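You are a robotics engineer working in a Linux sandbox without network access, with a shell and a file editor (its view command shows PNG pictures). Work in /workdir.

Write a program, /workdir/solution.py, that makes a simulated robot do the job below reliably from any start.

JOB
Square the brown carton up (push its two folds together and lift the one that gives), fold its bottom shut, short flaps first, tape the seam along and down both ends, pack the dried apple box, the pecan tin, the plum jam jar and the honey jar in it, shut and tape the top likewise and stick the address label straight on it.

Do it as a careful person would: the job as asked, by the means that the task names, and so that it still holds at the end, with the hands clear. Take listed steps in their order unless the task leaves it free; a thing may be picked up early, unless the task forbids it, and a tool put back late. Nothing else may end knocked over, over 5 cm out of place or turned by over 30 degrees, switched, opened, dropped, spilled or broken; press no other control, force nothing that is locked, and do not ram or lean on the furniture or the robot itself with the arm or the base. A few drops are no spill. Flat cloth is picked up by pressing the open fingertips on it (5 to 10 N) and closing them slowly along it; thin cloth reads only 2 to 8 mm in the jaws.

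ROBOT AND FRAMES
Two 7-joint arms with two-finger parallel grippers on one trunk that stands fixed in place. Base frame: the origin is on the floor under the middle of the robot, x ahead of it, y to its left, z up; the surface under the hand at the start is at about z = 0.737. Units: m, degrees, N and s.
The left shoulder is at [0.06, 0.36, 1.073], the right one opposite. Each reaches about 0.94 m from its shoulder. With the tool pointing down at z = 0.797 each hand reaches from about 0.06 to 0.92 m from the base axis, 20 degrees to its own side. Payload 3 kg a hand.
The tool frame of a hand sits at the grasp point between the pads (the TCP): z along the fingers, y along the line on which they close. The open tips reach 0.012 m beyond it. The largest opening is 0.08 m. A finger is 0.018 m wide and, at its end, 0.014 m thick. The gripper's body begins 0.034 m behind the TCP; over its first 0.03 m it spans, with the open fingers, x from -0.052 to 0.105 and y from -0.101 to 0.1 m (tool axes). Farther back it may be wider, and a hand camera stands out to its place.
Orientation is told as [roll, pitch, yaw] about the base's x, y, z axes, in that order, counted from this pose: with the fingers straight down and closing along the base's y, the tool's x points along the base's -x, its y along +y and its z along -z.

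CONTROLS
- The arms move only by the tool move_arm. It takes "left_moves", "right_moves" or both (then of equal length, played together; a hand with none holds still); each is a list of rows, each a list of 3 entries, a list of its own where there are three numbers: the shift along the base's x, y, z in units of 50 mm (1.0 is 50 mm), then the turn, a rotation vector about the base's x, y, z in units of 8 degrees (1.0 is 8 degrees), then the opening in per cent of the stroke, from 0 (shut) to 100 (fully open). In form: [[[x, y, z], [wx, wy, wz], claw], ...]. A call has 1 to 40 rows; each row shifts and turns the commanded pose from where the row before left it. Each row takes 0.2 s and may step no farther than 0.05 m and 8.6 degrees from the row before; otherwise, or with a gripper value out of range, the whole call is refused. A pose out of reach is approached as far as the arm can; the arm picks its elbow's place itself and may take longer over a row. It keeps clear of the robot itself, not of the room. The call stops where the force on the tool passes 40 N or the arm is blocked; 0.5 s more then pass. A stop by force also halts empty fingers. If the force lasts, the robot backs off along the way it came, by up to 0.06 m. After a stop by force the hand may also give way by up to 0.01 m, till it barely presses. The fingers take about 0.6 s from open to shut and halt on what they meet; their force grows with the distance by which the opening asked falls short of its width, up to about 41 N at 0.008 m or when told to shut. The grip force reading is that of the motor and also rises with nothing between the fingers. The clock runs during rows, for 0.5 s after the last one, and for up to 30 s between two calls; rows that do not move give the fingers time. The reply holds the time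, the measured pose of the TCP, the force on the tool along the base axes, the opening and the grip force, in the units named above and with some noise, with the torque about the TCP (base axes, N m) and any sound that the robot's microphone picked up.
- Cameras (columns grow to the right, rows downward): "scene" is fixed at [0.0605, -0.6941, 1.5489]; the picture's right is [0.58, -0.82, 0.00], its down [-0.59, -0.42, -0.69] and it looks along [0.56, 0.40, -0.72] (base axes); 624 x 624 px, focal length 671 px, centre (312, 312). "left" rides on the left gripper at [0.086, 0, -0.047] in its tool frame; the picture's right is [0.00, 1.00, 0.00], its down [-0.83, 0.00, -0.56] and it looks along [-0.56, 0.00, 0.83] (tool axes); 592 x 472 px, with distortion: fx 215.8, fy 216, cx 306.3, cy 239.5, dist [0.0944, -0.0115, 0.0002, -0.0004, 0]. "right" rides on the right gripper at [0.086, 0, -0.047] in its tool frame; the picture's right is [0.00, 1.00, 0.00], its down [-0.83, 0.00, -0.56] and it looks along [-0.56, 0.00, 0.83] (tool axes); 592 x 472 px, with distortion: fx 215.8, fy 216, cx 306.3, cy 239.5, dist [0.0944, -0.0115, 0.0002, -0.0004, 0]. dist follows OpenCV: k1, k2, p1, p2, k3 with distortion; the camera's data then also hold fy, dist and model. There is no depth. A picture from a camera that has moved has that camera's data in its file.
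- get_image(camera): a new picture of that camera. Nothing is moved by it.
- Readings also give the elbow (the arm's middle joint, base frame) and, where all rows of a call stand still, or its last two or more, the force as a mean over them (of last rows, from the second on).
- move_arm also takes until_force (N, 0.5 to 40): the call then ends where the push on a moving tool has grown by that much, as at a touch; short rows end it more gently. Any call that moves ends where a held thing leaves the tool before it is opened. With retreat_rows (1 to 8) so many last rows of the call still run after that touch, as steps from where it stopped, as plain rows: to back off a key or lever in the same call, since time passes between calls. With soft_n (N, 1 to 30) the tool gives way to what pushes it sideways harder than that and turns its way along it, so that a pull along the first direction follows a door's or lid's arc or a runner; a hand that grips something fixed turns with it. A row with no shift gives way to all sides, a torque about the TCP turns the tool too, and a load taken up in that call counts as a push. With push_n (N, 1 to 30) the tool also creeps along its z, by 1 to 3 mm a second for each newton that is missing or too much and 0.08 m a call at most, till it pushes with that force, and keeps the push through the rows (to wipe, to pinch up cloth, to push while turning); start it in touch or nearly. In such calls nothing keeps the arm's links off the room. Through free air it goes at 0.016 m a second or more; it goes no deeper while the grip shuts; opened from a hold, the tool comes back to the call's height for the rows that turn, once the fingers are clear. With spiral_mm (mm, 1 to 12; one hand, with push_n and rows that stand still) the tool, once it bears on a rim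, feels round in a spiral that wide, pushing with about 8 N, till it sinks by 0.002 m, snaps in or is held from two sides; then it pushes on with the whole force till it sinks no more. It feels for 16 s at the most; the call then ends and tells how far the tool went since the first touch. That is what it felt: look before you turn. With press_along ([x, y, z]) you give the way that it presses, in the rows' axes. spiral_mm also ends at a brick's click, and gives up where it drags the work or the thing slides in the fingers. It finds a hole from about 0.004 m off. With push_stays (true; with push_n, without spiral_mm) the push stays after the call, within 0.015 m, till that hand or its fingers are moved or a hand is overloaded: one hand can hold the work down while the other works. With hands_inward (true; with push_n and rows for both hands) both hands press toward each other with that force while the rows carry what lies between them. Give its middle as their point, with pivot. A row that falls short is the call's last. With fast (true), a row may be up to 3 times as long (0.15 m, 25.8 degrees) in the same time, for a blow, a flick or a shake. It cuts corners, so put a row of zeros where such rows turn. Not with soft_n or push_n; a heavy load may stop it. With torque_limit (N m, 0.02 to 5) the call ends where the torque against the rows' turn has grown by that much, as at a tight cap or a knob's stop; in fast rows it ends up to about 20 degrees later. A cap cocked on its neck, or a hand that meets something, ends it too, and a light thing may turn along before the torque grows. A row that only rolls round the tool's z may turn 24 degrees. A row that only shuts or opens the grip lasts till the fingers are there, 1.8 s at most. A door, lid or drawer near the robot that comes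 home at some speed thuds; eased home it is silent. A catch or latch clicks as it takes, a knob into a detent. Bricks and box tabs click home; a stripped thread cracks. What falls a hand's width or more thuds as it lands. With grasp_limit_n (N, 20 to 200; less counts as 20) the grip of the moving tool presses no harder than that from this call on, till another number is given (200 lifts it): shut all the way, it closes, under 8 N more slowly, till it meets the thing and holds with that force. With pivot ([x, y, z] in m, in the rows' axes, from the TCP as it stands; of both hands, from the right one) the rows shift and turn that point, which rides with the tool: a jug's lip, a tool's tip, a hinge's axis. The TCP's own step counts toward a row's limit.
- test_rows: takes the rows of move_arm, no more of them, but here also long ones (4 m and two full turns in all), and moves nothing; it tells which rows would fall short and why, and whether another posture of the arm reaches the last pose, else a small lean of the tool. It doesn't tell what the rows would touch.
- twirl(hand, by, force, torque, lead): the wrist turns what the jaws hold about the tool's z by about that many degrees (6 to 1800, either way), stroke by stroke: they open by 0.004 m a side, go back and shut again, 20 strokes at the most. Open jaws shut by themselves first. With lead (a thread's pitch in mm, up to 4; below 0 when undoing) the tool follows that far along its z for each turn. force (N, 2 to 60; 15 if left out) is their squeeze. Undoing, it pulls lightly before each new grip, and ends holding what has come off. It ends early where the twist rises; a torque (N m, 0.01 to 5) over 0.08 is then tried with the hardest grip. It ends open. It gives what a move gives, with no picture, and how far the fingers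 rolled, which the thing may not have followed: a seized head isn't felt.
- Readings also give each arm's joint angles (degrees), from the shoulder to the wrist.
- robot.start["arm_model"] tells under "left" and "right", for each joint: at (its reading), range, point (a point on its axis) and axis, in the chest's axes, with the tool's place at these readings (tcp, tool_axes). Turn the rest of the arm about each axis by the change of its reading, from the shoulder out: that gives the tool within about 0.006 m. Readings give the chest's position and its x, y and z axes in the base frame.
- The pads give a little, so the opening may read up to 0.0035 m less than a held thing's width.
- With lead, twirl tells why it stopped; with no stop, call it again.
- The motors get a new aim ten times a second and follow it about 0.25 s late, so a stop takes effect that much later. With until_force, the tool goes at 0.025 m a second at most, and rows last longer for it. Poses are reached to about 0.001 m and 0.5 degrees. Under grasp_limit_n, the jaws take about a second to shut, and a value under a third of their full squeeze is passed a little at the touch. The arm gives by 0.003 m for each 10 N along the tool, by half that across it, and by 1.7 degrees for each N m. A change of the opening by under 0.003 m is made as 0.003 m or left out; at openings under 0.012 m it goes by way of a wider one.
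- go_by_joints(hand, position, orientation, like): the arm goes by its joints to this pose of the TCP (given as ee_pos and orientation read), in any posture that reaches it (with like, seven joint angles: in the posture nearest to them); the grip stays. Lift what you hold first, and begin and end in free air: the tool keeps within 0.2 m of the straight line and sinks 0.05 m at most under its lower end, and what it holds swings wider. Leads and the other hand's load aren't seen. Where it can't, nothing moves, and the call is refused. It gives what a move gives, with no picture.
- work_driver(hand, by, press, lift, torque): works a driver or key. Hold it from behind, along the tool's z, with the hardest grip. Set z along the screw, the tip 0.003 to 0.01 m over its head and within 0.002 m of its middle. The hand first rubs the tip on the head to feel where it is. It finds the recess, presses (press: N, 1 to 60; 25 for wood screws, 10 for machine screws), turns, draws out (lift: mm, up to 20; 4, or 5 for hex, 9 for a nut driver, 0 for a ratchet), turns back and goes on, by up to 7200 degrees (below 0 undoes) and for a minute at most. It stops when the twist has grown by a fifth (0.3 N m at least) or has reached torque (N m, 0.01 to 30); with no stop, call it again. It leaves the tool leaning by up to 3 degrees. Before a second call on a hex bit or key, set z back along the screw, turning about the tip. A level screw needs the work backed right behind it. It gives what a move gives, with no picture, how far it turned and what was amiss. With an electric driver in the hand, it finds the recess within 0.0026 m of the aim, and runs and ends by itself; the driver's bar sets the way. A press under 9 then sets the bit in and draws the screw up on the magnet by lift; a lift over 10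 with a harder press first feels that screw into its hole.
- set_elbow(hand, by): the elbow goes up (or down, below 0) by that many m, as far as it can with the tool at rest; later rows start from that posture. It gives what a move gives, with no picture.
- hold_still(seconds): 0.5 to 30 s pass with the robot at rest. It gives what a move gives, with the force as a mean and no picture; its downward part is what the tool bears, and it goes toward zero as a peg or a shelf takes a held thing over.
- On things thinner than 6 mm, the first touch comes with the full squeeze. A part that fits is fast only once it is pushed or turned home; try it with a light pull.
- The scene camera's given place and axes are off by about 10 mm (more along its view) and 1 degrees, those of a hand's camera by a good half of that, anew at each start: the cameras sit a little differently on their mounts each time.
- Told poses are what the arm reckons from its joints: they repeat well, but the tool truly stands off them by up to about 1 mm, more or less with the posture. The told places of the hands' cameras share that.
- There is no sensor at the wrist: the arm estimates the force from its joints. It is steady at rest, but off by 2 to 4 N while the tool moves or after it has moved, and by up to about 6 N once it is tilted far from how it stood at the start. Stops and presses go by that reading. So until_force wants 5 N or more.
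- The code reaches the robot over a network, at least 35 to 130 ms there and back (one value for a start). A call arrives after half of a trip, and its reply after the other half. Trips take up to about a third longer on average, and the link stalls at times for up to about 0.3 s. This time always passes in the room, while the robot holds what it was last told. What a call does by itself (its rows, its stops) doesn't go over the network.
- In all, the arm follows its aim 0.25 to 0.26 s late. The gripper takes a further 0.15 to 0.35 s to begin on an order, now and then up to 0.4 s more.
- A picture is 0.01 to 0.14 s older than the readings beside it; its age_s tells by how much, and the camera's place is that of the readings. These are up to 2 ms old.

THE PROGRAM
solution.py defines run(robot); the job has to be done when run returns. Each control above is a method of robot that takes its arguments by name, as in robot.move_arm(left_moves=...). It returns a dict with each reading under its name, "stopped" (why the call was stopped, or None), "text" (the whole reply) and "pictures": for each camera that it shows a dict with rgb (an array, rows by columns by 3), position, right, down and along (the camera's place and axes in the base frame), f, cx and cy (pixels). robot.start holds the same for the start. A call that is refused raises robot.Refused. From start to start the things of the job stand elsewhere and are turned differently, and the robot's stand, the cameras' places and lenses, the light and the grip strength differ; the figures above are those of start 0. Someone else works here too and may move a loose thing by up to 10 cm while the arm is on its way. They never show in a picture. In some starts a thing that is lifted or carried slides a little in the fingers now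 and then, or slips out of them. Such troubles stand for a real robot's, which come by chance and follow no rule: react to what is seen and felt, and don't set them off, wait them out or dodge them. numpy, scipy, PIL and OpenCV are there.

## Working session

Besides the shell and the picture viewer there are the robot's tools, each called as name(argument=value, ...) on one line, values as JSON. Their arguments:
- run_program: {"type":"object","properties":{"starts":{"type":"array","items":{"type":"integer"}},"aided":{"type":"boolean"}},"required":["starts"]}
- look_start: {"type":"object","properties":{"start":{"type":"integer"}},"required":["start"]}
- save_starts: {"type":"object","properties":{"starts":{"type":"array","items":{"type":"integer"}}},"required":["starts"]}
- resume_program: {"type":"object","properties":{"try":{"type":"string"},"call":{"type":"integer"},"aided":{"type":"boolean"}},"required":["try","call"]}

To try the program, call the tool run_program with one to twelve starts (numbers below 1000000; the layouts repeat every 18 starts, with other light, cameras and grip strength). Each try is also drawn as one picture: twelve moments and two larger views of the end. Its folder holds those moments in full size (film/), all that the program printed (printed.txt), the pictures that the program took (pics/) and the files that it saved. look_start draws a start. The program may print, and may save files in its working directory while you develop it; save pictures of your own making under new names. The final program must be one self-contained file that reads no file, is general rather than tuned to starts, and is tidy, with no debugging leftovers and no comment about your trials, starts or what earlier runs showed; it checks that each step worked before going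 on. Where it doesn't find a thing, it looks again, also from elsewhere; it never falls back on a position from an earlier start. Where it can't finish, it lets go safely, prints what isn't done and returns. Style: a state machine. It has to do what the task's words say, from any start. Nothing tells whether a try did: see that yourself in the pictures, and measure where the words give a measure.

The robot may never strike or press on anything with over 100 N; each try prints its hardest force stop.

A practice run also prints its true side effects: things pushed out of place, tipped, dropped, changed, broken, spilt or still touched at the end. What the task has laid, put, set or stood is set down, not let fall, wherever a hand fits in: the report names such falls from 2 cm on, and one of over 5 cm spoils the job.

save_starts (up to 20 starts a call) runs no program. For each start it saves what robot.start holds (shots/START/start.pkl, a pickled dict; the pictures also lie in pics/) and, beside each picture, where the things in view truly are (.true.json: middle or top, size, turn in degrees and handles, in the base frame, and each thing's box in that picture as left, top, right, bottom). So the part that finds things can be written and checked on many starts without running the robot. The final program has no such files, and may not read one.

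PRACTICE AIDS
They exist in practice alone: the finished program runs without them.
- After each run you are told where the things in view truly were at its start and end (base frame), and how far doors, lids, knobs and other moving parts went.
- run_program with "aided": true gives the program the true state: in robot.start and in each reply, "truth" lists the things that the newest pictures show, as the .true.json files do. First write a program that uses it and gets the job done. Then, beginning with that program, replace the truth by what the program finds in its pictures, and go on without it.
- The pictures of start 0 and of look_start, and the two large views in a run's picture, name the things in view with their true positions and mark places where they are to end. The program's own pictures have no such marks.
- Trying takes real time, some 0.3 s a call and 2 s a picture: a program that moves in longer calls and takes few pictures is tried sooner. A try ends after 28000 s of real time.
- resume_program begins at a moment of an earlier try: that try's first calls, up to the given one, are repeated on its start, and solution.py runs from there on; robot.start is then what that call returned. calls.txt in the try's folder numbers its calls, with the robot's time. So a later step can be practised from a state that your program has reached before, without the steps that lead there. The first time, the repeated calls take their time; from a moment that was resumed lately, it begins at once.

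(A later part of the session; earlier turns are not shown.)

```bash
cd /workdir && sed -n 1,215p src/i_job.py
```

```text
# --------------------------------------------------------------------------- the job

class Job(Worker):
    """A state machine: each state does one step, checks it and names the state that follows."""

    STEPS = {
        "survey": "find the things",
        "lay_out": "make room for the carton",
        "square": "square the carton up",
        "stand": "stand it bottom up",
        "fold_bottom_short": "fold the bottom's short flaps",
        "turn": "turn it for taping",
        "fold_bottom_long": "fold the bottom's long flaps",
        "tape_bottom": "tape the bottom",
        "flip": "turn it upright",
        "splay": "open it for packing",
        "pack": "pack the goods",
        "check_packed": "see that they are all in",
        "fold_top_short": "fold the top's short flaps",
        "fold_top_long": "fold the top's long flaps",
        "line_up": "line it up for taping",
        "tape_top": "tape the top",
        "label": "lay the label on",
        "press_label": "press the label down",
    }
    MOST_VISITS = {"lay_out": 14, "square": 12, "tape_bottom": 14, "pack": 20, "check_packed": 10, "tape_top": 14}

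    def __init__(self, robot):
        super().__init__(robot)
        self.squaring, self.closing = squaring_sweep(), closing_sweep()
        self.spot = self.squared = self.gun_place = None
        self.shear, self.bends = 2, 0
        self.visits = dict.fromkeys(self.STEPS, 0)

    def run(self, state="survey"):
        while state != "done":
            self.visits[state] += 1
            try:
                if self.visits[state] > self.MOST_VISITS.get(state, 5):
                    return self.give_up(state)
                if self.held:
                    raise Trouble("a hand is not free")
                state = getattr(self, state)()
            except (Trouble, ValueError) as trouble:
                print(f"Trying to {self.STEPS[state]}: {trouble}")
                self.recover()
        self.park(*HANDS)
        print("The carton is packed, taped and labelled.")

    def recover(self):
        """Back both hands off, put down what they still hold and take them out of the way."""
        for action, hand in itertools.product((self.back_off, self.clear_away), HANDS):
            try:
                action(hand)
            except Trouble as trouble:
                print(f"Backing off: {trouble}")

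    def back_off(self, hand):
        place, axes = self.arms.pose(hand)
        if hand not in self.held and self.arms.claw[hand] == 0:
            self.arms.grip(hand, 40, grasp_limit_n=200)
        if place[2] < self.room.table + 0.25:
            self.arms.move({hand: [(place - 0.03 * axes[:, 2] + 0.01 * Z, axes)]}, 0.015)

    def clear_away(self, hand):
        if hand in self.held:
            self.arms.grip(hand, 0)
            if self.arms.opening(hand) > 0.015:
                self.put(hand, self.held[hand][1].pose)
            else:
                name, found, _ = self.release(hand)
                below = [*self.arms.pose(hand)[0][:2], found.yaw]
                self.room.things[name] = Found(found.shape, below, self.room.table, 0)
        self.park(hand)

    def give_up(self, state):
        self.recover()
        left = list(self.STEPS)[list(self.STEPS).index(state):]
        print("Not done: " + "; ".join(self.STEPS[step] for step in left))

    # ---- getting ready

    def survey(self):
        """Find the flat carton, calibrate the cameras on it, feel the table's height and map the things."""
        views = self.overview()
        probes = [(np.vstack([frame(0.37, 0.235, 0.01, 3), frame(0.2, 0.1, 0.01, 2)]), "card", 0.5),
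                  (frame(0.45, 0.315, 0, 3), "not card", 0.5)]
        poses = grid(span(0.62, 0.26, 0.02), span(-0.25, 0.4, 0.02), span(-90, 48, 6))
        flat = lying_carton(2)
        pose, _ = fit(views, lambda x: placed(flat, x, USUAL_TABLE), search(views, probes, poses, USUAL_TABLE)[0],
                      (0.02, 0.02, 5), "card", reaches=(14, 8))
        middle = vec(min(pose[0], 0.62), pose[1], USUAL_TABLE)
        for angles in ((75, 25), (0, 38), (-75, 25)):
            views += self.look(middle, 0.43, right=angles)
        for aside, angles in ((0.05, (-100, 30)), (0.03, (-50, 40)), (0.15, (10, 25))):
            views += self.look(middle + Y * aside, 0.46, left=angles)
        self.map_room(views, pose, 0.01)
        self.feel_table()
        self.map_room(views, self.carton.pose, 0.0001)
        return "lay_out"

    def map_room(self, views, pose, table_slack):
        flat, left, right = lying_carton(2), *self.arms.cameras.values()

        def model(x):
            left.mount, right.mount = x[4:10], x[10:]
            return placed(flat, x, x[3])

        slack = [0.02, 0.02, 5, table_slack] + [0.005, 0.005, 0.01, 0.7, 0.7, 0.7] * 2
        best, edges = fit(views, model, [*pose, self.room.table, *np.zeros(12)], slack, "card", reaches=(12, 6, 3, 3))
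        model(best)
        if edges < 0.5:
            raise Trouble("the flat carton is not in view")
        self.room = Room(best[3], table_outline(views, best[3]))
        self.note_carton(flat, best)
        self.locate(LEAFLET, views[2:6])
        self.gun_place = self.locate(GUN, views[1:5])
        for name in (LABEL, *GOODS):
            self.locate(name, [views[0], views[5], views[7]])

    def feel_table(self):
        room = self.room
        places = room.places(0.02, 0.05) + Z * (room.table + TIP)
        places = places[np.argsort(np.linalg.norm(places - self.carton.origin, axis=1))]
        pose = next(((place, DOWN) for place in places if self.fits("right", (place, DOWN), 25, None) > 0.02), None)
        if pose is None:
            raise Trouble("there is no free place on the table")
        self.park("left")
        self.travel({"right": raised(pose, 0.03)}, claw=25)
        self.arms.move({"right": [raised(pose, 0.01)]}, 0.01)
        if not self.arms.move({"right": [raised(pose, -0.015)]}, 0.0015, until_force=8):
            raise Trouble("the table is not where it seemed to be")
        self.arms.press("right", 10)
        room.table = self.arms.pose("right")[0][2] - TIP
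        self.lift("right", 0.08)

    def best_spot(self, sweep, spots, cost):
        spare, in_way = self.room.margins(sweep, spots)
        return spots[np.argmax(20 * np.minimum(spare, 0.022) - 0.03 * in_way - cost)]

    def cut_off(self, name):
        """Whether the carton on the work spot would keep both hands from a thing that one can take now."""
        carton, found = self.carton, self.room.things[name]
        self.note_carton(upright(-52, 0, 0, 0), self.spot)
        later = any(self.grasps(name, found, hand) for hand in HANDS)
        self.room.things[CARTON] = carton
        return not later and any(self.grasps(name, found, hand, room=-0.003) for hand in HANDS)

    def make_room(self, *uses):
        """Move the goods out of the room that sweeps need at their spots, and from where they would be cut off."""
        room = self.room
        uses += (hand_points(GUN_GRASP), [room.things[GUN].pose]),
        self.reserved = np.vstack([placed([points], spot, room.table)[0] for points, spots in uses for spot in spots])
        for _ in range(6):
            middle = np.mean([room.things[name].origin for name in (LABEL, *GOODS) if name in room.things], 0)
            views = self.look(middle, 0.42, left=(-30, 12))
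            gaps = {name: distance(self.reserved, self.locate(name, views).blocks[0]).min() for name in GOODS}
            if not any([self.shift_good(name) for name in reversed(GOODS) if gaps[name] < 0.006 or self.cut_off(name)]):
                break
        if min(gaps.values()) < 0:
            raise Trouble("the goods cannot be moved out of the way")

    def lay_out(self):
        """Choose where to work, clear that room and slide the flat carton there."""
        self.see_carton(lambda: lying_carton(2), [()], ())
        here = self.carton.pose
        spots = grid(span(0.58, 0.14, 0.01), span(-0.22, 0.22, 0.01), span(5, 25, 2.5))
        self.spot = self.best_spot(self.closing, spots, 0.002 * np.abs(spots[:, 2] - 5))
        spots = grid(span(here[0], 0.14, 0.02), span(here[1], 0.16, 0.02), span(here[2], 35, 5))
        good_enough = self.room.margins(self.squaring, here[None])[0][0] > 0.012 - 0.003 * self.visits["lay_out"]
        there = here if good_enough else self.best_spot(
            self.squaring, spots, np.linalg.norm((spots - here) * (1, 1, 0.004), axis=1))
        self.squared = Frame(there, 0).moved(SQUARED_AT).pose
        self.make_room((solid_points(lying_carton(2)), np.linspace(here, there, 5)[1:]), (self.squaring.points, [there]),
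                       (solid_points([block(0.25, 0.18, 0)]), np.linspace(self.squared, self.spot, 9)),
                       (self.closing.points, [self.spot]))
        if norm(there - here) == 0:
            return "square"
        self.park("left")
        self.slide("right", self.carton, (vec(-0.015, 0, 0.027), tool(-Z, -Y)), there, 12, 100)
        self.note_carton(lying_carton(2), there)
        return "lay_out"

    # ---- squaring

    def square(self):
        """Open the flat tube, then bend it past square, so that it springs back to square."""
        self.shear, = self.see_carton(lying_carton, [(shear,) for shear in (self.shear, 2, 20, 45, 70, 90)], [6])
        if self.shear > 88.5 - self.bends:
            return "stand"
        if self.shear < 6 and norm((self.carton.moved(SQUARED_AT).pose - self.squared)[:2]) > 0.025:
            return "lay_out"
        flat = self.carton.moved(WIDTH / 2 * (1 - cos(self.shear)))
        if self.shear < 70:
            shift = np.clip(flat.local(self.squared)[0] - SQUARED_AT + SQUARE_SHIFT, 0.01, SQUARE_SHIFT)
            self.open_tube(flat, shift)
            self.bend_tube(flat, shift, stopped=True)
        else:
            shift = 0.007
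            self.park("left")
            self.travel({"right": raised(flat(fold_lift(self.shear - 3, 0, 35, shift))[0], 0.03)}, claw=50)
            self.arms.move({"right": flat(fold_lift(self.shear, 0, 35, shift))}, 0.01)
            self.bend_tube(flat, shift, stopped=False)
        self.shear = 90
        return "square"

    def bend_tube(self, flat, shift, stopped):
        """Lead the upper right fold over to the left, pressing the tube on the table.

        Where the left hand stops the tube from sliding, it moves up the wall to stay there until past square.
        """
        def lead(shear, gap=0.002):
            paths = {"right": flat(raised(fold_lift(shear, 0.001, 35, shift), -depth))}
            if stopped and shear < 115:
```

```bash
cd /workdir && grep -n "def " src/i_job.py | sed -n 1,80p; sed -n '/# ---- packing/,/def fold_top_short/p' src/i_job.py | head -130
```

```text
29:    def __init__(self, robot):
36:    def run(self, state="survey"):
51:    def recover(self):
59:    def back_off(self, hand):
66:    def clear_away(self, hand):
77:    def give_up(self, state):
84:    def survey(self):
103:    def map_room(self, views, pose, table_slack):
106:        def model(x):
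122:    def feel_table(self):
138:    def best_spot(self, sweep, spots, cost):
142:    def cut_off(self, name):
150:    def make_room(self, *uses):
164:    def lay_out(self):
187:    def square(self):
208:    def bend_tube(self, flat, shift, stopped):
213:        def lead(shear, gap=0.002):
241:    def open_tube(self, flat, shift):
243:        def fold(*stages, step):
246:        def stop(share):
269:    def turn_in_clamp(self, clamp_pose, angle, lift, claw):
285:    def stand(self):
286:        def tube(standing, shear):
298:    def fold_bottom_short(self):
309:    def turn(self):
328:    def push_long_flaps(self, hinge, stages):
331:    def fold_bottom_long(self):
341:    def set_long_flaps(self, hinge, radius):
347:    def tape_bottom(self):
353:    def tape(self, top, model, before, again, after):
385:    def lay_gun_over(self, gun):
397:    def turn_gun_over(self):
399:        def level(place):
402:        def hand_over(giver, taker, pose):
422:    def see_held_gun(self):
427:        def grasp(x):
439:    def lay_tape(self, top, grasp):
446:        def roll(stages, step):
453:        def hold(pose_of, force):
458:        def meet_wall(expected, z, facing, slope):
495:    def roller(self):
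500:    def withdraw_gun(self, top):
511:    def tape_is_on(self, top):
516:        def contrast(view, points):
527:    def flip(self):
543:    def see_top_flaps(self):
548:    def splay(self):
567:    def pack(self):
571:        def choose(found):
591:    def check_packed(self):
601:    def count_packed(self, name):
606:    def lower_gently(self, pose):
611:    def pack_box(self, end, height):
630:    def pack_jar(self, side, lean, height):
640:    def fold_top_short(self):
656:    def fold_top_long(self):
658:        def push(hand, *stages):
683:    def line_up(self):
695:    def tape_top(self):
701:    def label(self):
711:        def pinch(*stages, **options):
734:    def see_laid_label(self):
744:    def press_label(self):
756:def run(robot):
    # ---- packing

    def see_top_flaps(self):
        """The angles of the top's right, left, far and near flap."""
        guesses = [(right, left, far, near) for far, near in ((0, 0), (0, 78), (78, 78)) for right, left in ((-52, 0), (0, 0))]
        return self.see_carton(upright, guesses + [(-52, 53, 85, 85), (53, 53, 85, 85)], (8, 4, 4, 4))

    def splay(self):
        """Bend the right flap out of the hand's way while the left hand steadies the carton."""
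        self.see_top_flaps()
        self.approach(left=flap_brace(0, 0.05), claw=40)
        self.go(left=[flap_brace(0)], step=0.02)
        self.arms.grip("left", 0, grasp_limit_n=200)
        self.go(left=[flap_brace(4)])
        self.approach(right=splay_push(7, 0.125, 12), claw=100)
        self.go(right=[splay_push(14, 0.06, 12), splay_push(0, 0.06, 12), splay_push(-15, 0.06, 12)], step=0.02)
        self.go(right=[splay_push(angle, 0.06) for angle in (-30, -45, -60, -75, -85)], step=0.02)
        self.arms.wait(6)
        self.go(right=[splay_push(angle, 0.06) for angle in (-60, -40, -25)] + [splay_push(-25, 0.14)], step=0.02)
        self.go(left=[flap_brace(0)])
        self.arms.grip("left", 40)
        self.go(left=[flap_brace(0, 0.06)])
        self.packing, self.reserved = True, self.reserved[:0]
        self.note_carton(upright(-52, 0, 0, 0), self.carton.pose)
        return "pack" if self.see_top_flaps()[0] < -35 else "splay"

    def pack(self):
        """Pack the next of the goods. One that has slipped into the carton is taken out again if it can be."""
        name = GOODS[len(self.packed)]

        def choose(found):
            for grasp in self.grasps(name, found, "right", packing=True, room=0):
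                return grasp
            raise Trouble(f"the right hand cannot take the {name} where it is")

        found = self.locate(name)
        if self.is_inside(found.origin) or not self.grasps(name, found, "right", packing=True):
            if self.shift_good(name, for_packing=True):
                return "pack"
            if self.is_inside(found.origin):
                return self.count_packed(name)
            raise Trouble(f"no hand can take the {name}")
        self.see_top_flaps()
        grasp = self.take(name, "right", choose)
        if name in JAR_LEAN:
            self.pack_jar(1 if name == JAM else -1, JAR_LEAN[name], grasp[0][2])
        else:
            self.pack_box(-1 if name == APPLES else 1, grasp[0][2])
        return "check_packed"

    def check_packed(self):
        name = GOODS[len(self.packed)]
        for along, away in ((0, 0.3), (0.06, 0.36), (-0.06, 0.36)):
            views = self.look(self.carton.at(along, 0, 0), away, right=(self.carton.yaw - 90, 5))
            found = self.match(name, views, self.carton.origin)
            if found.trust > 0.45 and self.is_inside(found.origin):
                self.room.things[name] = found
                return self.count_packed(name)
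        return "pack"

    def count_packed(self, name):
        self.packed.append(name)
        self.packing = len(self.packed) < len(GOODS)
        return "pack" if self.packing else "fold_top_short"

    def lower_gently(self, pose):
        if self.go(right=[pose], step=0.005, until_force=15):
            self.go(right=[raised(pose, 0.2)], step=0.02)
            raise Trouble("something lies in the way in the carton")

    def pack_box(self, end, height):
        """Set the box down as near its end of the carton as the hand gets, then push it the rest."""
        along, lean, push_lean = (0.019, 0, 8) if end > 0 else (0.026, 12, 0)
        floor = height + 0.013
        self.approach(right=box_slot(end, along - 0.016, 0.245, lean))
        self.go(right=[box_slot(end, along - 0.016, floor + 0.05, lean)], step=0.016)
        self.lower_gently(box_slot(end, along - 0.016, floor + 0.012, lean))
        self.go(right=[box_slot(end, along, floor + z, lean) for z in (0.005, 0)], step=0.015)
        self.release("right", 85)
        behind = by_tips(*box_slot(end, along + TIP * sin(lean) - 0.045, 0.024, push_lean))
        self.go(right=[box_slot(end, along - 0.008, floor + 0.032, lean)], step=0.015)
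        self.go(right=[raised(behind, height + 0.003)], claw=0)
        self.arms.grip("right", 0)
        self.go(right=[behind, box_slot(end, 0.008, 0.036, push_lean / 3)], step=0.008)
        for claw in (50, 100):
            self.arms.grip("right", claw)
        self.go(right=[box_slot(end, 0.013, 0.036)])
        self.go(right=[box_slot(end, 0, 0.045), box_slot(end, 0, 0.23)], claw=90)

    def pack_jar(self, side, lean, height):
        self.approach(right=jar_slot(side, lean, 0.265))
        self.go(right=[jar_slot(side, lean, height + 0.065)], step=0.016)
        self.lower_gently(jar_slot(side, lean, height + 0.015))
        self.go(right=[jar_slot(side, lean, max(0.038, height + 0.005))], step=0.005)
        self.release("right", 85)
        self.go(right=[jar_slot(side, lean, 0.24)])

    # ---- the top

    def fold_top_short(self):
```

```bash
cd /workdir && cat src/f_plan.py; grep -n -A12 "^def box_grasp\|^def jar_slot\|^def backed\|^def raised\|^def in_tool" src/e_poses.py; sed -n 353,421p src/i_job.py
```

```text
# --------------------------------------------------------------------------- room and reach

SHOULDER = {hand: vec(0.06, 0.36 * SIDE[hand], 1.073) for hand in HANDS}
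WRIST = 0.207
PALM = np.vstack([
    grid((-0.03, 0, 0.03), span(0, 0.1, 0.025), (-0.036, -0.07, -0.1)),
    grid((-0.052, 0.055, 0.08, 0.105), (-0.024, 0, 0.024), (-0.035, -0.07)),
    grid((-0.088, -0.06), (-0.03, 0, 0.03), (-0.11, -0.135, -0.16)),
    *(circle(0.046, z) for z in (-0.11, -0.15)),
    *(circle(0.06, z) for z in (-0.18, -0.22, -0.26)),
])


def hand_points(pose, claw=100):
    """Points on the hand and the wrist."""
    half = 0.0004 * claw
    fingers = [grid((-HALF_FINGER, HALF_FINGER), (-half - thick, -half, half, half + thick), [z])
               for z, thick in ((TIP, 0.014), (-0.012, 0.018), (-0.03, 0.026))]
    return np.vstack([PALM, *fingers]) @ pose[1].T + pose[0]


def solid_points(solid):
    """Points along the edges of a solid."""
    points = []
    for part in solid:
        for ends in (np.roll(part, 1, 1), part[::-1]):
            for a, b in zip(part.reshape(-1, 3), ends.reshape(-1, 3)):
                points.append(np.linspace(a, b, 1 + int(norm(b - a) / 0.025), endpoint=False))
    return np.vstack(points)


def in_tool(points, grasp):
    return (points - grasp[0]) @ grasp[1]


def distance(points, part):
    """How far the points lie outside a block or a drum, at least; below 0 inside it."""
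    edges = np.array([part[0, 1], part[0, -1], part[1, 0]]) - part[0, 0]
    size, offsets = np.linalg.norm(edges, axis=1), points - part.mean((0, 1))
    a, b, c = np.moveaxis(np.abs(offsets @ (edges.T / size)) - size / 2, -1, 0)
    if len(part[0]) > 4:
        a = b = np.linalg.norm(np.cross(offsets, unit(edges[2])), axis=-1) - norm(part[0, 0] - part[0].mean(0))
    return np.maximum(np.maximum(a, b), c)


def twist(axes):
    """How far the tool is turned about its fingers, apart from its lean."""
    turn = axes @ DOWN
    return np.degrees(np.arctan2(turn[..., 1, 0] - turn[..., 0, 1], turn[..., 0, 0] + turn[..., 1, 1]))


def wrist_angle(hand, place, axes):
    """About what the last joint reads in this pose."""
    arm = place - SHOULDER[hand]
    ahead = np.degrees(np.arctan2(arm[..., 1], arm[..., 0]))
    aside = axes[..., 1, 2] * cos(ahead) - axes[..., 0, 2] * sin(ahead)
    return wrap(SIDE[hand] * (twist(axes) - ahead + 85 * aside) + 45) - 45


def reach(hand, place, axes):
    """By how much the arm could stretch farther."""
    arm = place - WRIST * axes[..., 2] - SHOULDER[hand]
    along = (arm * axes[..., 2]).sum(-1)
    return 0.71 - np.hypot(along, np.sqrt((arm ** 2).sum(-1) - along ** 2) - 0.088)


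def ease(hand, place, axes):
    """How far the arm is from being stretched out, folded up or at the end of its last joint."""
    unfolded = np.linalg.norm(place - WRIST * axes[..., 2] - SHOULDER[hand], axis=-1) - 0.252
    turn_left = 164 - np.abs(wrist_angle(hand, place, axes) + 45)
    return np.minimum(np.minimum(reach(hand, place, axes), unfolded), 0.002 * turn_left)


def blend(hand, start, goal):
    """Poses on the way from start to goal, with the wrist turning the way that it can go."""
    turn = SIDE[hand] * (wrist_angle(hand, *goal) - wrist_angle(hand, *start))
    turn += wrap(twist(goal[1]) - twist(start[1]) - turn)
    ends = [np.r_[place, rotvec(axes @ DOWN @ rot(Z, -twist(axes))), twist(start[1]) + extra]
            for (place, axes), extra in ((start, 0), (goal, turn))]
    count = 2 + int(max(norm(goal[0] - start[0]) / 0.038, norm((ends[1] - ends[0])[3:]) / 7))
    return [(v[:3], matrix(v[3:6]) @ rot(Z, v[6]) @ DOWN) for v in np.linspace(*ends, count)]


def within_reach(hand, pose, height):
    """The pose lifted to at least that height and drawn in as far as the arm needs."""
    place, axes = pose
    if place[2] >= height:
        return pose
    place = vec(place[0], place[1], height)
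    while reach(hand, place, axes) < 0.012:
        place = place + 0.005 * unit((SHOULDER[hand] - place) * (1, 1, 0))
    return place, axes


def viewpoint(hand, target, away, yaw, tilt):
    """A pose from which the hand's camera looks at target, as near to that yaw and tilt as it can."""
    ahead = bearing(target - SHOULDER[hand])
    for share in np.linspace(0, 1, 11):
        level, slant = heading(yaw + share * wrap(ahead - yaw)), tilt + share * max(0, 55 - tilt)
        along, down = leaning(level, slant), leaning(level, slant + 90)
        axes = np.array([np.cross(down, along), down, along]).T @ CAMERA_AXES.T
        place = target - along * away - axes @ CAMERA_AT
        if ease(hand, place, axes) > 0.02:
            break
    return place, axes


def elbow_room(left, right):
    """How far the left wrist stays from the right arm, with the hands in these poses."""
    wrist, arm = (place - WRIST * axes[..., 2] - SHOULDER["right"] for place, axes in (left, right))
    return np.cross(arm, wrist)[..., 2] / np.linalg.norm(arm[..., :2], axis=-1) - 0.135


def wrist_room(left):
    """About how much nearer the left hand could come before its wrist is bent back to the stop."""
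    place, axes = left
    arm = (place - WRIST * axes[..., 2] - SHOULDER["left"]) * (1, 1, 0)
    length = np.linalg.norm(arm, axis=-1)
    return length - 0.5 * (arm * axes[..., 2]).sum(-1) / length - 0.19


def handle_room(right):
    """How far the end of the held tape gun's handle stays from the right shoulder's post and crosspiece."""
    place, axes = right
    end = place + 0.101 * axes[..., 0] - SHOULDER["right"]
    across = np.cross(Z, place - WRIST * axes[..., 2] - SHOULDER["right"])
    across /= np.linalg.norm(across, axis=-1, keepdims=True)
    nearest = across * np.clip((end * across).sum(-1, keepdims=True), -0.075, 0.075)
    return np.linalg.norm([end - nearest, end * (1, 1, 0)], axis=-1).min(0) - 0.078


def room_inside(points):
    """How far points, in the open carton's frame, stay from its walls and flaps; the right flap is bent out."""
    x, y, z = points[points[:, 2] < TOP_HINGE + FLAP + 0.005].T
    return np.min([LENGTH / 2 - np.abs(x), WIDTH / 2 - y, WIDTH / 2 + y + np.maximum(0, z - TOP_HINGE)])


class Sweep:
    """The room that a stage of the work needs round the carton, and the poses that it must reach."""

    def __init__(self, poses, points, feet, gaps=()):
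        self.poses, self.feet, self.gaps = poses, feet, gaps
        points = np.vstack([points] + [hand_points(pose) for hand in poses for pose in poses[hand]])
        points = points[np.argsort(points[:, 2])]
        _, lowest = np.unique(np.round(points[:, :2] / 0.015), axis=0, return_index=True)
        self.points = points[lowest][points[lowest, 2] < 0.3]


def squaring_sweep():
    squared = Frame((SQUARED_AT, 0, 0), 0)
    poses = {"left": [fold_stop(3, 0), fold_stop(10, 0.06), fold_stop(23, 0.07), fold_stop(46, 0.04, 112, 0.06)],
             "right": [fold_lift(2, -0.015, 15), fold_lift(50, 0, 35, 0.06), fold_lift(135, 0, 35, SQUARE_SHIFT)]}
    for hand in HANDS:
        poses[hand] += squared(stand_clamp(hand, 0, 0, 0.012), stand_clamp(hand, 90, 0, 0.03),
                               short_pair(hand, -10, 0.12), short_pair(hand, 90, 0.05))
    tubes = [placed(lying_carton(shear), (SQUARED_AT + WIDTH / 2 * cos(shear), 0, 0), 0) for shear in (60, 135)]
    points = solid_points(lying_carton(2) + tubes[0] + tubes[1] + [drum(0.153, 0, SQUARED_AT)])
    feet = np.vstack([grid((-0.205, 0.12), (-0.05, 0.05), [0]), corners_of([block(0.25, 0.18, 0, SQUARED_AT)])])
    return Sweep(poses, points, feet, [(wrist_room, [fold_stop(46, 0.04, 112, 0.06)])])


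def closing_sweep():
    poses, flipped = {hand: [] for hand in HANDS}, Frame((FLIP_SHIFT, 0, 0), 0)
    splayed = placed(resting(carton(90, (90,) * 4, (-85, 0, 0, 0))), flipped.pose, 0)
    points = [solid_points(splayed + [block(0.31, 0.18, 0.1, FLIP_SHIFT / 2, z=0.05), block(0.25, 0.18, 0)])]
    for hinge, there in ((BOTTOM_HINGE, Frame((0, 0, 0), 0)), (TOP_HINGE, flipped)):
        poses["left"] += there(seam_hold(hinge, 0.06), edge_hold(hinge, 0))
        for x, z, slope in ((0.147, -0.044, 97), (0.155, 0.1, 97), (-0.136, -0.045, 33), (-0.142, -0.005, 35),
                            (-0.155, -0.04, 45)):
            (place, axes), = there(gun_pose(x, hinge + z, slope))
            poses["right"].append((place, axes))
            points.append(in_tool(solid_points(SHAPES[GUN][0].solid), GUN_GRASP) @ axes.T + place)
    for hand in HANDS:
        poses[hand] += [flip_clamp(hand, turned, 0, 0.012) for turned in (0, 180)]
        poses[hand] += [flip_clamp(hand, turned, 0.05) for turned in (45, 90, 135)]
        poses[hand] += [long_push(hand, BOTTOM_HINGE, 95, 0.04)]
    poses["left"] += flipped(flap_brace(0, 0.04), long_push("left", TOP_HINGE, -25, 0.08, 88))
    poses["right"] += flipped(long_push("right", TOP_HINGE, -75, 0.1, 75), box_slot(1, 0.02, 0.24),
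                              box_slot(-1, 0.03, 0.03), short_push(-1, -10, 0.085, 45), short_push(1, -10, 0.085, 45))
    gaps = [(elbow_room, flipped(seam_hold(0, 0), gun_pose(0.17, 0, 97))),
            (handle_room, [gun_pose(-0.129, 0.145, 33)]), (handle_room, flipped(gun_pose(-0.135, 0.095, 35)))]
    return Sweep(poses, np.vstack(points), corners_of([block(0.25, 0.18, 0)]), gaps)


class Room:
    """The table and what stands on it."""

    def __init__(self, table, top):
        self.table, self.top, self.things = table, top, {}

    def places(self, step, border=0.0):
        """Places (x, y, 0) all over the part of the table that the arms may get to."""
        places = grid(span(0.62, 0.38, step), span(-0.24, 0.8, step), [0])
        return places[distance(places + Z * self.table, self.top) < -border]

    def clearance(self, points, names):
        """The least distance of a set of points (or of each of many) from the named things."""
        gaps = [distance(points, part).min(-1) for name in names for part in self.things[name].blocks]
        return np.min(gaps + [np.ones(points.shape[:-2])], axis=0)

    def others(self, *names):
        return [name for name in self.things if name not in names]

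    def margins(self, sweep, spots):
        """For each spot: the room and reach to spare for the sweep, and how many goods are in its way."""
        origins, turns = spots * (1, 1, 0) + Z * self.table, np.array([rot(Z, yaw) for yaw in spots[:, 2]])
        spare = -distance(origins[:, None] + sweep.feet @ turns.swapaxes(1, 2), self.top).max(1)
        for hand, poses in sweep.poses.items():
            for place, axes in poses:
                spare = np.minimum(spare, ease(hand, origins + turns @ place, turns @ axes))
        for gap, poses in sweep.gaps:
            spare = np.minimum(spare, gap(*((origins + turns @ place, turns @ axes) for place, axes in poses)))
        in_way = np.zeros(len(spots))
        for batch in np.array_split(np.flatnonzero(spare > min(0, spare.max()) - 0.02), 20):
            points = origins[batch, None] + sweep.points @ turns[batch].swapaxes(1, 2)
            spare[batch] = np.minimum(spare[batch], self.clearance(points, (GUN, LABEL, LEAFLET)))
            in_way[batch] = sum(self.clearance(points, [name]) < 0.01 for name in GOODS if name in self.things)
        return spare, in_way

16:def raised(pose, height):
17-    return pose[0] + Z * height, pose[1]
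18-
19-
20:def backed(pose, way):
21-    return pose[0] - pose[1][:, 2] * way, pose[1]
22-
23-
24-def by_tips(point, axes):
25-    return point - axes[:, 2] * TIP, axes
26-
27-
28-def fold_stop(lean, shift, shear=0, rise=0.0):
29-    """The left fingers as a stop at the fold that stays on the table, or some way up the wall that rises from it."""
30-    axes = tool(leaning(X, lean), -X)
31-    point = vec(STOP_AT + shift, 0, 0.0025 + 0.016 * sin(lean) + 0.002 * (shear > 10))
32-    if rise:
--
140:def box_grasp(height, turn, lean=0, offset=0.006):
141-    camera = heading(turn)
142-    return Z * height - camera * offset, tool(leaning(-camera, lean), camera)
143-
144-
145-def box_slot(end, along, height, lean=0):
146-    """The right hand across the open carton, with its camera to the left."""
147-    return vec(end * along, -0.027, height), rot(Y, lean) @ tool(-Z, Y)
148-
149-
150:def jar_slot(side, lean, height):
151-    return vec(0, side * (0.028 + 0.0008 * lean), height), tool(leaning(side * Y, lean), -side * Y)
152-
153-
154-def label_pinch(along, height, camera):
155-    """In the label's frame: the fingers over and under its free end."""
156-    return vec(along - 0.054, 0, FEEDER_HEIGHT + height), tool(leaning(X, 57), camera)
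157-
158-
159-def label_lay(along, height, lean, camera):
160-    return vec(along, 0.043, TOP_HINGE + BOARD / 2 + height), tool(leaning(X, lean), camera)
161-
    def tape(self, top, model, before, again, after):
        """Tape a seam unless it is taped, and lay the gun back as it lay; returns the state that follows."""
        flaps = min(self.see_carton(model, [(53, 53), (90, 90), (0, 0)], (6, 6)))
        taped, lost = self.visits[again] > 1 and self.tape_is_on(top), not self.room.things[GUN].trust
        if flaps < 35 and not taped:
            return before
        gun, place = self.locate(GUN), self.gun_place
        if gun.shape is STANDING_GUN:
            self.lay_gun_over(gun)
            return again
        astray = norm((gun.pose - place.pose)[:2]) + abs(wrap(gun.yaw - place.yaw)) / 600 > 0.025
        if taped and not (lost or astray or gun.shape is OVERTURNED_GUN):
            return after
        self.take(GUN, "right", gun_grasp)
        _, taken, _ = self.held["right"]
        moved_by_others = norm(taken.origin - gun.origin) > 0.03 and not (lost or astray)
        if moved_by_others:
            self.gun_place = taken
        if taken.shape is OVERTURNED_GUN:
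            self.turn_gun_over()
        elif not taped:
            self.approach(right=gun_pose(0.155, top + 0.1, 97))
            grasp = self.see_held_gun()
            try:
                self.lay_tape(top, grasp)
            finally:
                self.withdraw_gun(top)
            self.note_carton(model(90, 90), self.carton.pose)
        self.park("left")
        self.put("right", self.gun_place.pose)
        return again

    def lay_gun_over(self, gun):
        """Take the standing gun by the top of its roll and tip it onto its side plate."""
        path = gun(*((Y * 0.026 + rot(X, -tip) @ vec(0, -0.026, 0.102), rot(X, -tip) @ DOWN) for tip in range(0, 51, 10)))
        self.make_way("right")
        self.travel({"right": raised(path[0], 0.04)}, claw=100)
        self.arms.move({"right": path[:1]}, 0.01)
        self.arms.grip("right", 0, grasp_limit_n=20)
        self.arms.move({"right": path}, 0.01)
        self.arms.grip("right", 100, grasp_limit_n=200)
        self.arms.move({"right": [backed(path[-1], 0.06)]}, 0.005)
        gun.trust = 0

    def turn_gun_over(self):
        """Hold the gun nose down; the left hand takes the handle's end, turns it round and hands it back."""
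        def level(place):
            return place, tool(heading(bearing(place - SHOULDER["right"]) + 55), Z)

        def hand_over(giver, taker, pose):
            arms.move({taker: [pose]}, 0.008)
            arms.grip(taker, 0)
            if abs(arms.opening(taker) - 0.022) > 0.005:
                raise Trouble(f"the {taker} hand has missed the tape gun's handle")
            arms.grip(giver, 70)
            arms.move({giver: [backed(arms.pose(giver), 0.05 if giver == "left" else 0.11)]}, 0.02)

        arms, room = self.arms, self.room
        places = [place for place in room.places(0.02, 0.09) + Z * (room.table + 0.38)
                  if min(ease("right", *level(place)), reach("left", place + 0.14 * Z, DOWN)) > 0.02]
        place, axes = level(max(places, key=lambda p: room.clearance(p[None] - 0.3 * Z, room.things)))
        before, after = ((place + 0.079 * Z, tool(-Z, side * axes[:, 2])) for side in (1, -1))
        self.travel({"right": (place, axes)})
        self.travel({"left": raised(before, 0.05)}, claw=70)
        hand_over("right", "left", before)
        arms.move({"left": blend("left", before, after)})
        hand_over("left", "right", (place - 0.012 * Z, axes))
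        self.held["right"] = GUN, self.gun_place, GUN_GRASP
```

```bash
cd /workdir && cat src/g_arms.py; cat src/z_dev.py
```

```text
# --------------------------------------------------------------------------- the arms

HOME = {"left": (vec(0.37, 0.5, 1.1), DOWN), "right": (vec(0.39, -0.64, 1.1), DOWN)}
ELBOW_UP = [0, -4, 0, 128, 0, 55, 0]
MOST_ROWS = 40


class Arms:
    """Cuts paths of poses into rows, sends them and keeps the newest readings."""

    def __init__(self, robot):
        self.robot, self.reading = robot, dict(robot.start)
        self.cameras = {hand: Camera() for hand in HANDS}
        self.claw = dict.fromkeys(HANDS, 100)
        self.aim = {hand: self.pose(hand) for hand in HANDS}
        self.heard = ""

    def pose(self, hand):
        turn = Rotation.from_euler("xyz", self.reading[hand + "_orientation"], degrees=True)
        return vec(*self.reading[hand + "_ee_pos"]), turn.as_matrix() @ DOWN

    def force(self, hand):
        return vec(*self.reading[hand + "_force"])

    def opening(self, hand):
        return self.reading[hand + "_grip_width"]

    def call(self, control, **arguments):
        try:
            reply = getattr(self.robot, control)(**arguments)
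        except self.robot.Refused as refusal:
            raise Trouble(f"{control} was refused: {refusal}") from refusal
        self.reading.update(reply)
        self.heard += " ".join(line for line in reply["text"].splitlines() if "heard" in line)
        return reply

    def move(self, paths, step=0.04, claw=None, touching=False, **options):
        """Take each hand through its poses; returns whether a touch that was asked for ended the move.

        With touching, the path goes on from the last aim, so that a press is kept as it is.
        """
        here = {hand: self.aim[hand] if touching else self.pose(hand) for hand in paths}
        rows = {hand: [] for hand in paths}
        if claw is not None:
            self.claw.update(dict.fromkeys(paths, claw))
        for k in range(max(map(len, paths.values()))):
            there = {hand: path[min(k, len(path) - 1)] for hand, path in paths.items()}
            change = {h: (there[h][0] - here[h][0], rotvec(there[h][1] @ here[h][1].T)) for h in paths}
            count = 1 + int(max(max(norm(shift) / step, norm(turn) / 8.2) for shift, turn in change.values()))
            for hand, (shift, turn) in change.items():
                row = [(shift / count / 0.05).tolist(), (turn / count / 8).tolist(), float(self.claw[hand])]
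                rows[hand] += [row] * count
            here = there
        self.aim.update(here)
        allowed = 0.03
        for first in range(0, max(map(len, rows.values())), MOST_ROWS):
            part = {hand + "_moves": rows[hand][first:first + MOST_ROWS] for hand in paths}
            stopped = self.call("move_arm", **part, **options)["stopped"]
            if "out of reach" in self.reading["text"]:
                allowed = 0.01
            if stopped:
                self.aim.update({hand: self.pose(hand) for hand in paths})
                if "until_force" in options and "left the tool" not in stopped:
                    return True
                raise Trouble(stopped)
        for hand in paths:
            if norm(self.pose(hand)[0] - here[hand][0]) > allowed:
                self.aim.update({hand: self.pose(hand) for hand in paths})
                raise FellShort(f"the {hand} hand did not get where it was sent")
        return False

    def grip(self, hand, claw, **options):
        self.move({hand: [self.aim[hand]] * 2}, claw=claw, touching=True, **options)

    def press(self, hand, force):
        """Sink in small steps until the hand bears down with that force; returns how far its aim sank."""
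        start = self.aim[hand][0][2]
        for _ in range(10):
            missing = force - self.force(hand)[2]
            if abs(missing) < 1 + force / 10:
                return start - self.aim[hand][0][2]
            self.move({hand: [raised(self.aim[hand], -np.clip(missing / 3000, -0.004, 0.004))]}, touching=True)
        raise Trouble(f"the {hand} hand found nothing to press on")

    def wait(self, seconds):
        self.call("hold_still", seconds=seconds)

    def twisted(self, hand, degrees):
        joints = self.reading[hand + "_joint angles"]
        return max(abs(joints[2]), abs(joints[4])) > degrees

    def by_joints(self, hand, pose, posture):
        angles = Rotation.from_matrix(pose[1] @ DOWN).as_euler("xyz", degrees=True)
        self.call("go_by_joints", hand=hand, position=pose[0].tolist(), orientation=angles.tolist(), like=posture)
        self.aim[hand] = pose

    def raise_elbows(self, hands):
        """Bring elbows that have swung aside back up, away from the trunk and the table."""
        for hand in hands:
            arm = backed(self.pose(hand), WRIST)[0] - SHOULDER[hand]
            if abs(heading(bearing(arm) + 90) @ (self.reading[hand + "_elbow"] - SHOULDER[hand])) > 0.1:
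                self.call("set_elbow", hand=hand, by=0.3)

    def view(self, hand):
        picture = self.call("get_image", camera=hand)["pictures"][hand]
        return View(self.cameras[hand], picture, self.pose(hand), self.opening(hand))



# ======================================================================= DEV ONLY
import pickle, base64, time, traceback, sys, zlib
np.set_printoptions(precision=1, suppress=True, linewidth=200)
TR = {}; FRESH = {}; NC = [0]; SHOTS = []
def log(*a):
    with open('log.txt', 'a') as f: print(*a, file=f)
def _f(v, k=1, d=0): return ','.join('%.*f' % (d, x * k) for x in v)
def _angles():
    return ' '.join(''.join(w[0] for w in n.split()[2:]) + '%d' % t['now'] for n, t in sorted(FRESH.items()) if 'now' in t and 'carton' in n and abs(t['now']) >= 2 and abs(t['now'] - 90) > 1 and 'back wall' not in n and 'right wall' not in n)
def _carton():
    t = FRESH.get('brown carton')
    return 'c%s y%.0f t%d' % (_f(t['centre'], 1000), t['yaw'], t['tilt']) if t else ''
def _take(r):
    tr = r.get('truth') or []
    if isinstance(tr, dict): tr = tr['things']
    FRESH.clear(); FRESH.update({t['name']: t for t in tr}); TR.update(FRESH)
def _where():
    f = sys._getframe(2); out = []
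    while f:
        if isinstance(f.f_locals.get('self'), Worker) and f.f_code.co_name not in ('go', 'both', 'run', 'wrapped', 'push_long_flaps', 'roll', 'push', 'pinch'): out.append(f.f_code.co_name)
        f = f.f_back
    return out[0] if out and out[0] != 'travel' else '>' + (out[1] if len(out) > 1 else '')
_call = Arms.call
def call(self, control, **k):
    NC[0] += 1
    try: r = _call(self, control, **k)
    except Trouble as e: log('#%d REFUSED' % NC[0], str(e)[:200]); raise
    _take(r)
    if control == 'get_image':
        h = k['camera']; p = dict(r['pictures'][h]); p['rgb'] = cv2.imencode('.png', np.asarray(p['rgb']))[1]
        with open('shots.pkl', 'ab') as f: pickle.dump(dict(n=NC[0], hand=h, pic=p, pose=self.pose(h), w=self.opening(h), T=dict(FRESH), tag=_where(), state=STATE[0]), f)
        log('#%d pic' % NC[0], h); return r
    hs = [h for h in HANDS if h + '_moves' in k or k.get('hand') == h or control == 'hold_still']
    s = ' | '.join('%s %s F%s w%.0f' % (h[0].upper(), _f(r[h + '_ee_pos'], 1000), _f(r[h + '_force']), r[h + '_grip_width'] * 1000) + (' M%s' % _f(r[h + '_moment'], 1, 1) if norm(r[h + '_moment']) > .45 else '') + (' e%.0f' % (1000 * norm(self.aim[h][0] - self.pose(h)[0])) if control == 'move_arm' and len(k[h + '_moves']) < 40 and norm(self.aim[h][0] - self.pose(h)[0]) > .003 else '') for h in hs)
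    extra = ' '.join(l for l in r['text'].split('\n') if not l.startswith(('left_', 'right_', 'chest', 't:')) and 'joints allow' not in l and ' so far' not in l)
    log('#%d' % NC[0], _where(), s, _angles(), _carton(), ('!! ' + extra[:230]) if extra.strip() and control != 'set_elbow' else '', '' if control in ('move_arm', 'hold_still') else control.upper())
    if 'reach' in extra or control == 'set_elbow' or control == 'go_by_joints' or any(r[h + '_joint angles'][5] < -5 or r[h + '_elbow'][2] < 1.15 for h in hs): log('    joints', *[_f(r[h + '_joint angles']) for h in hs])
    return r
Arms.call = call
def true_pose(name):
    t = FRESH.get({GUN: 'red tape gun'}.get(name, name)) or TR.get({GUN: 'red tape gun'}.get(name, name))
    if not t: return None
    p = vec(*t['centre'][:2], t['yaw'] + (90 if name in (LABEL, LEAFLET) else 0))
    p[:2] += (rot(Z, p[2]) @ {GUN: vec(.036, .0095 * cos(t['tilt']), 0), LEAFLET: vec(-.091, 0, 0)}.get(name, 0 * X))[:2]
    return p
def held_truth(place, axes):
    t = FRESH.get('red tape gun')
    return t and (GUN_GRASP[1] @ ((vec(*t['centre']) - place) @ axes) + GUN_GRASP[0]) * 1000 - (-36, -9.5, 29)
_match = Worker.match
def match(self, name, *a, **k):
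    m = _match(self, name, *a, **k); p = true_pose(name)
    log('   see', name, _f(m.pose, 1, 3), 'trust %.2f' % m.trust, 'shape%d' % SHAPES[name].index(m.shape), '' if p is None else 'err %s %.1f' % (_f(m.pose[:2] - p[:2], 1000), 0 if 'jar' in name else wrap(m.yaw - p[2], 180)), 'tilt%d' % TR[name]['tilt'] if TR.get(name, {}).get('tilt', 0) > 5 and name != LEAFLET else '')
    return m
Worker.match = match
_see = Worker.see_carton
def see_carton(self, *a, **k):
    r = _see(self, *a, **k); c = self.carton; s = ''
    for a, b in (('brown carton left wall', 'brown carton right wall'), ('brown carton', 'brown carton back wall')):
        if a in FRESH and b in FRESH: s = 'err %s' % _f(c.pose[:2] - (vec(*FRESH[a]['centre']) + FRESH[b]['centre'])[:2] / 2, 1000)
    if 'brown carton' in FRESH: s += ' yaw %.1f' % wrap(c.yaw - FRESH['brown carton']['yaw'], 180)
    log('   see carton', _f(c.pose, 1, 3), r, 'trust %.2f' % c.trust, s, '|', _angles()); return r
Worker.see_carton = see_carton
STATE = ['']
def dump(job):
    d = {k: v for k, v in job.__dict__.items() if k not in ('arms', 'room', 'squaring', 'closing', 'held', 'reserved')}
    d['gun_place'] = job.gun_place and job.gun_place.pose
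    d['cams'] = {h: c.__dict__ for h, c in job.arms.cameras.items()}; d['claw'] = job.arms.claw
    d['room'] = job.room.table, job.room.top, {n: (f.pose, f.shape.solid if n == CARTON else SHAPES[n].index(f.shape)) for n, f in job.room.things.items()}
    return base64.b64encode(zlib.compress(pickle.dumps(d))).decode()
def load(job, text):
    d = pickle.loads(zlib.decompress(base64.b64decode(text)))
    for h, c in d.pop('cams').items(): job.arms.cameras[h].__dict__.update({'card_hue': vec(.19, -.51), **c})
    job.packing = d.get('packing', False); d.pop('res', 0); d.pop('flip_shift', 0)
    job.arms.claw = d.pop('claw'); z, top, things = d.pop('room'); job.room = Room(z, top)
    for n, (p, s) in things.items():
        if n == CARTON: job.note_carton(s, p)
        else: job.room.things[n] = Found(SHAPES[n][s], p, z, 1)
    d['gun_place'] = Found(SHAPES[GUN][0], things[GUN][0] if d['gun_place'] is None else d['gun_place'], z, 1) if GUN in things or d['gun_place'] is not None else None
    d.pop('visits'); job.__dict__.update(d)
def _wrap(name):
    inner = getattr(Job, name)
    def wrapped(self):
        STATE[0] = name
        log('== %s @%d t%.0f real%.0f' % (name, NC[0], self.arms.reading['t'], time.time() - T0))
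        with open('states.txt', 'a') as f: print(NC[0], name, dump(self), file=f)
        if name == STOP: raise SystemExit
        try: return inner(self)
        except Trouble as e:
            log('TROUBLE', name, e); NT[0] += 1
            if NT[0] > MAXT: raise SystemExit
            raise
    setattr(Job, name, wrapped)
for _n in Job.STEPS: _wrap(_n)
_feel = Job.feel_table
def feel(self):
    z = self.room.table; _feel(self); t = TR.get('red tape gun') or TR.get('pecan tin')
    if t: log('   table seen %.1f felt %.1f' % tuple(1000 * (v - t['foot_top_z'][0]) for v in (z, self.room.table)))
Job.feel_table = feel
T0 = time.time(); NT = [0]; STOP = None; RESUME = None; MAXT = 2
def run(robot):
    _take(robot.start); job = Job(robot)
    try:
        if RESUME: NC[0] = RESUME[0]; load(job, RESUME[2]); job.run(RESUME[1])
        else: job.run()
    except SystemExit: pass
    except Exception: log('CRASH', traceback.format_exc())
    log('END', STATE[0], 't%.0f real%.0f' % (job.arms.reading['t'], time.time() - T0))
```

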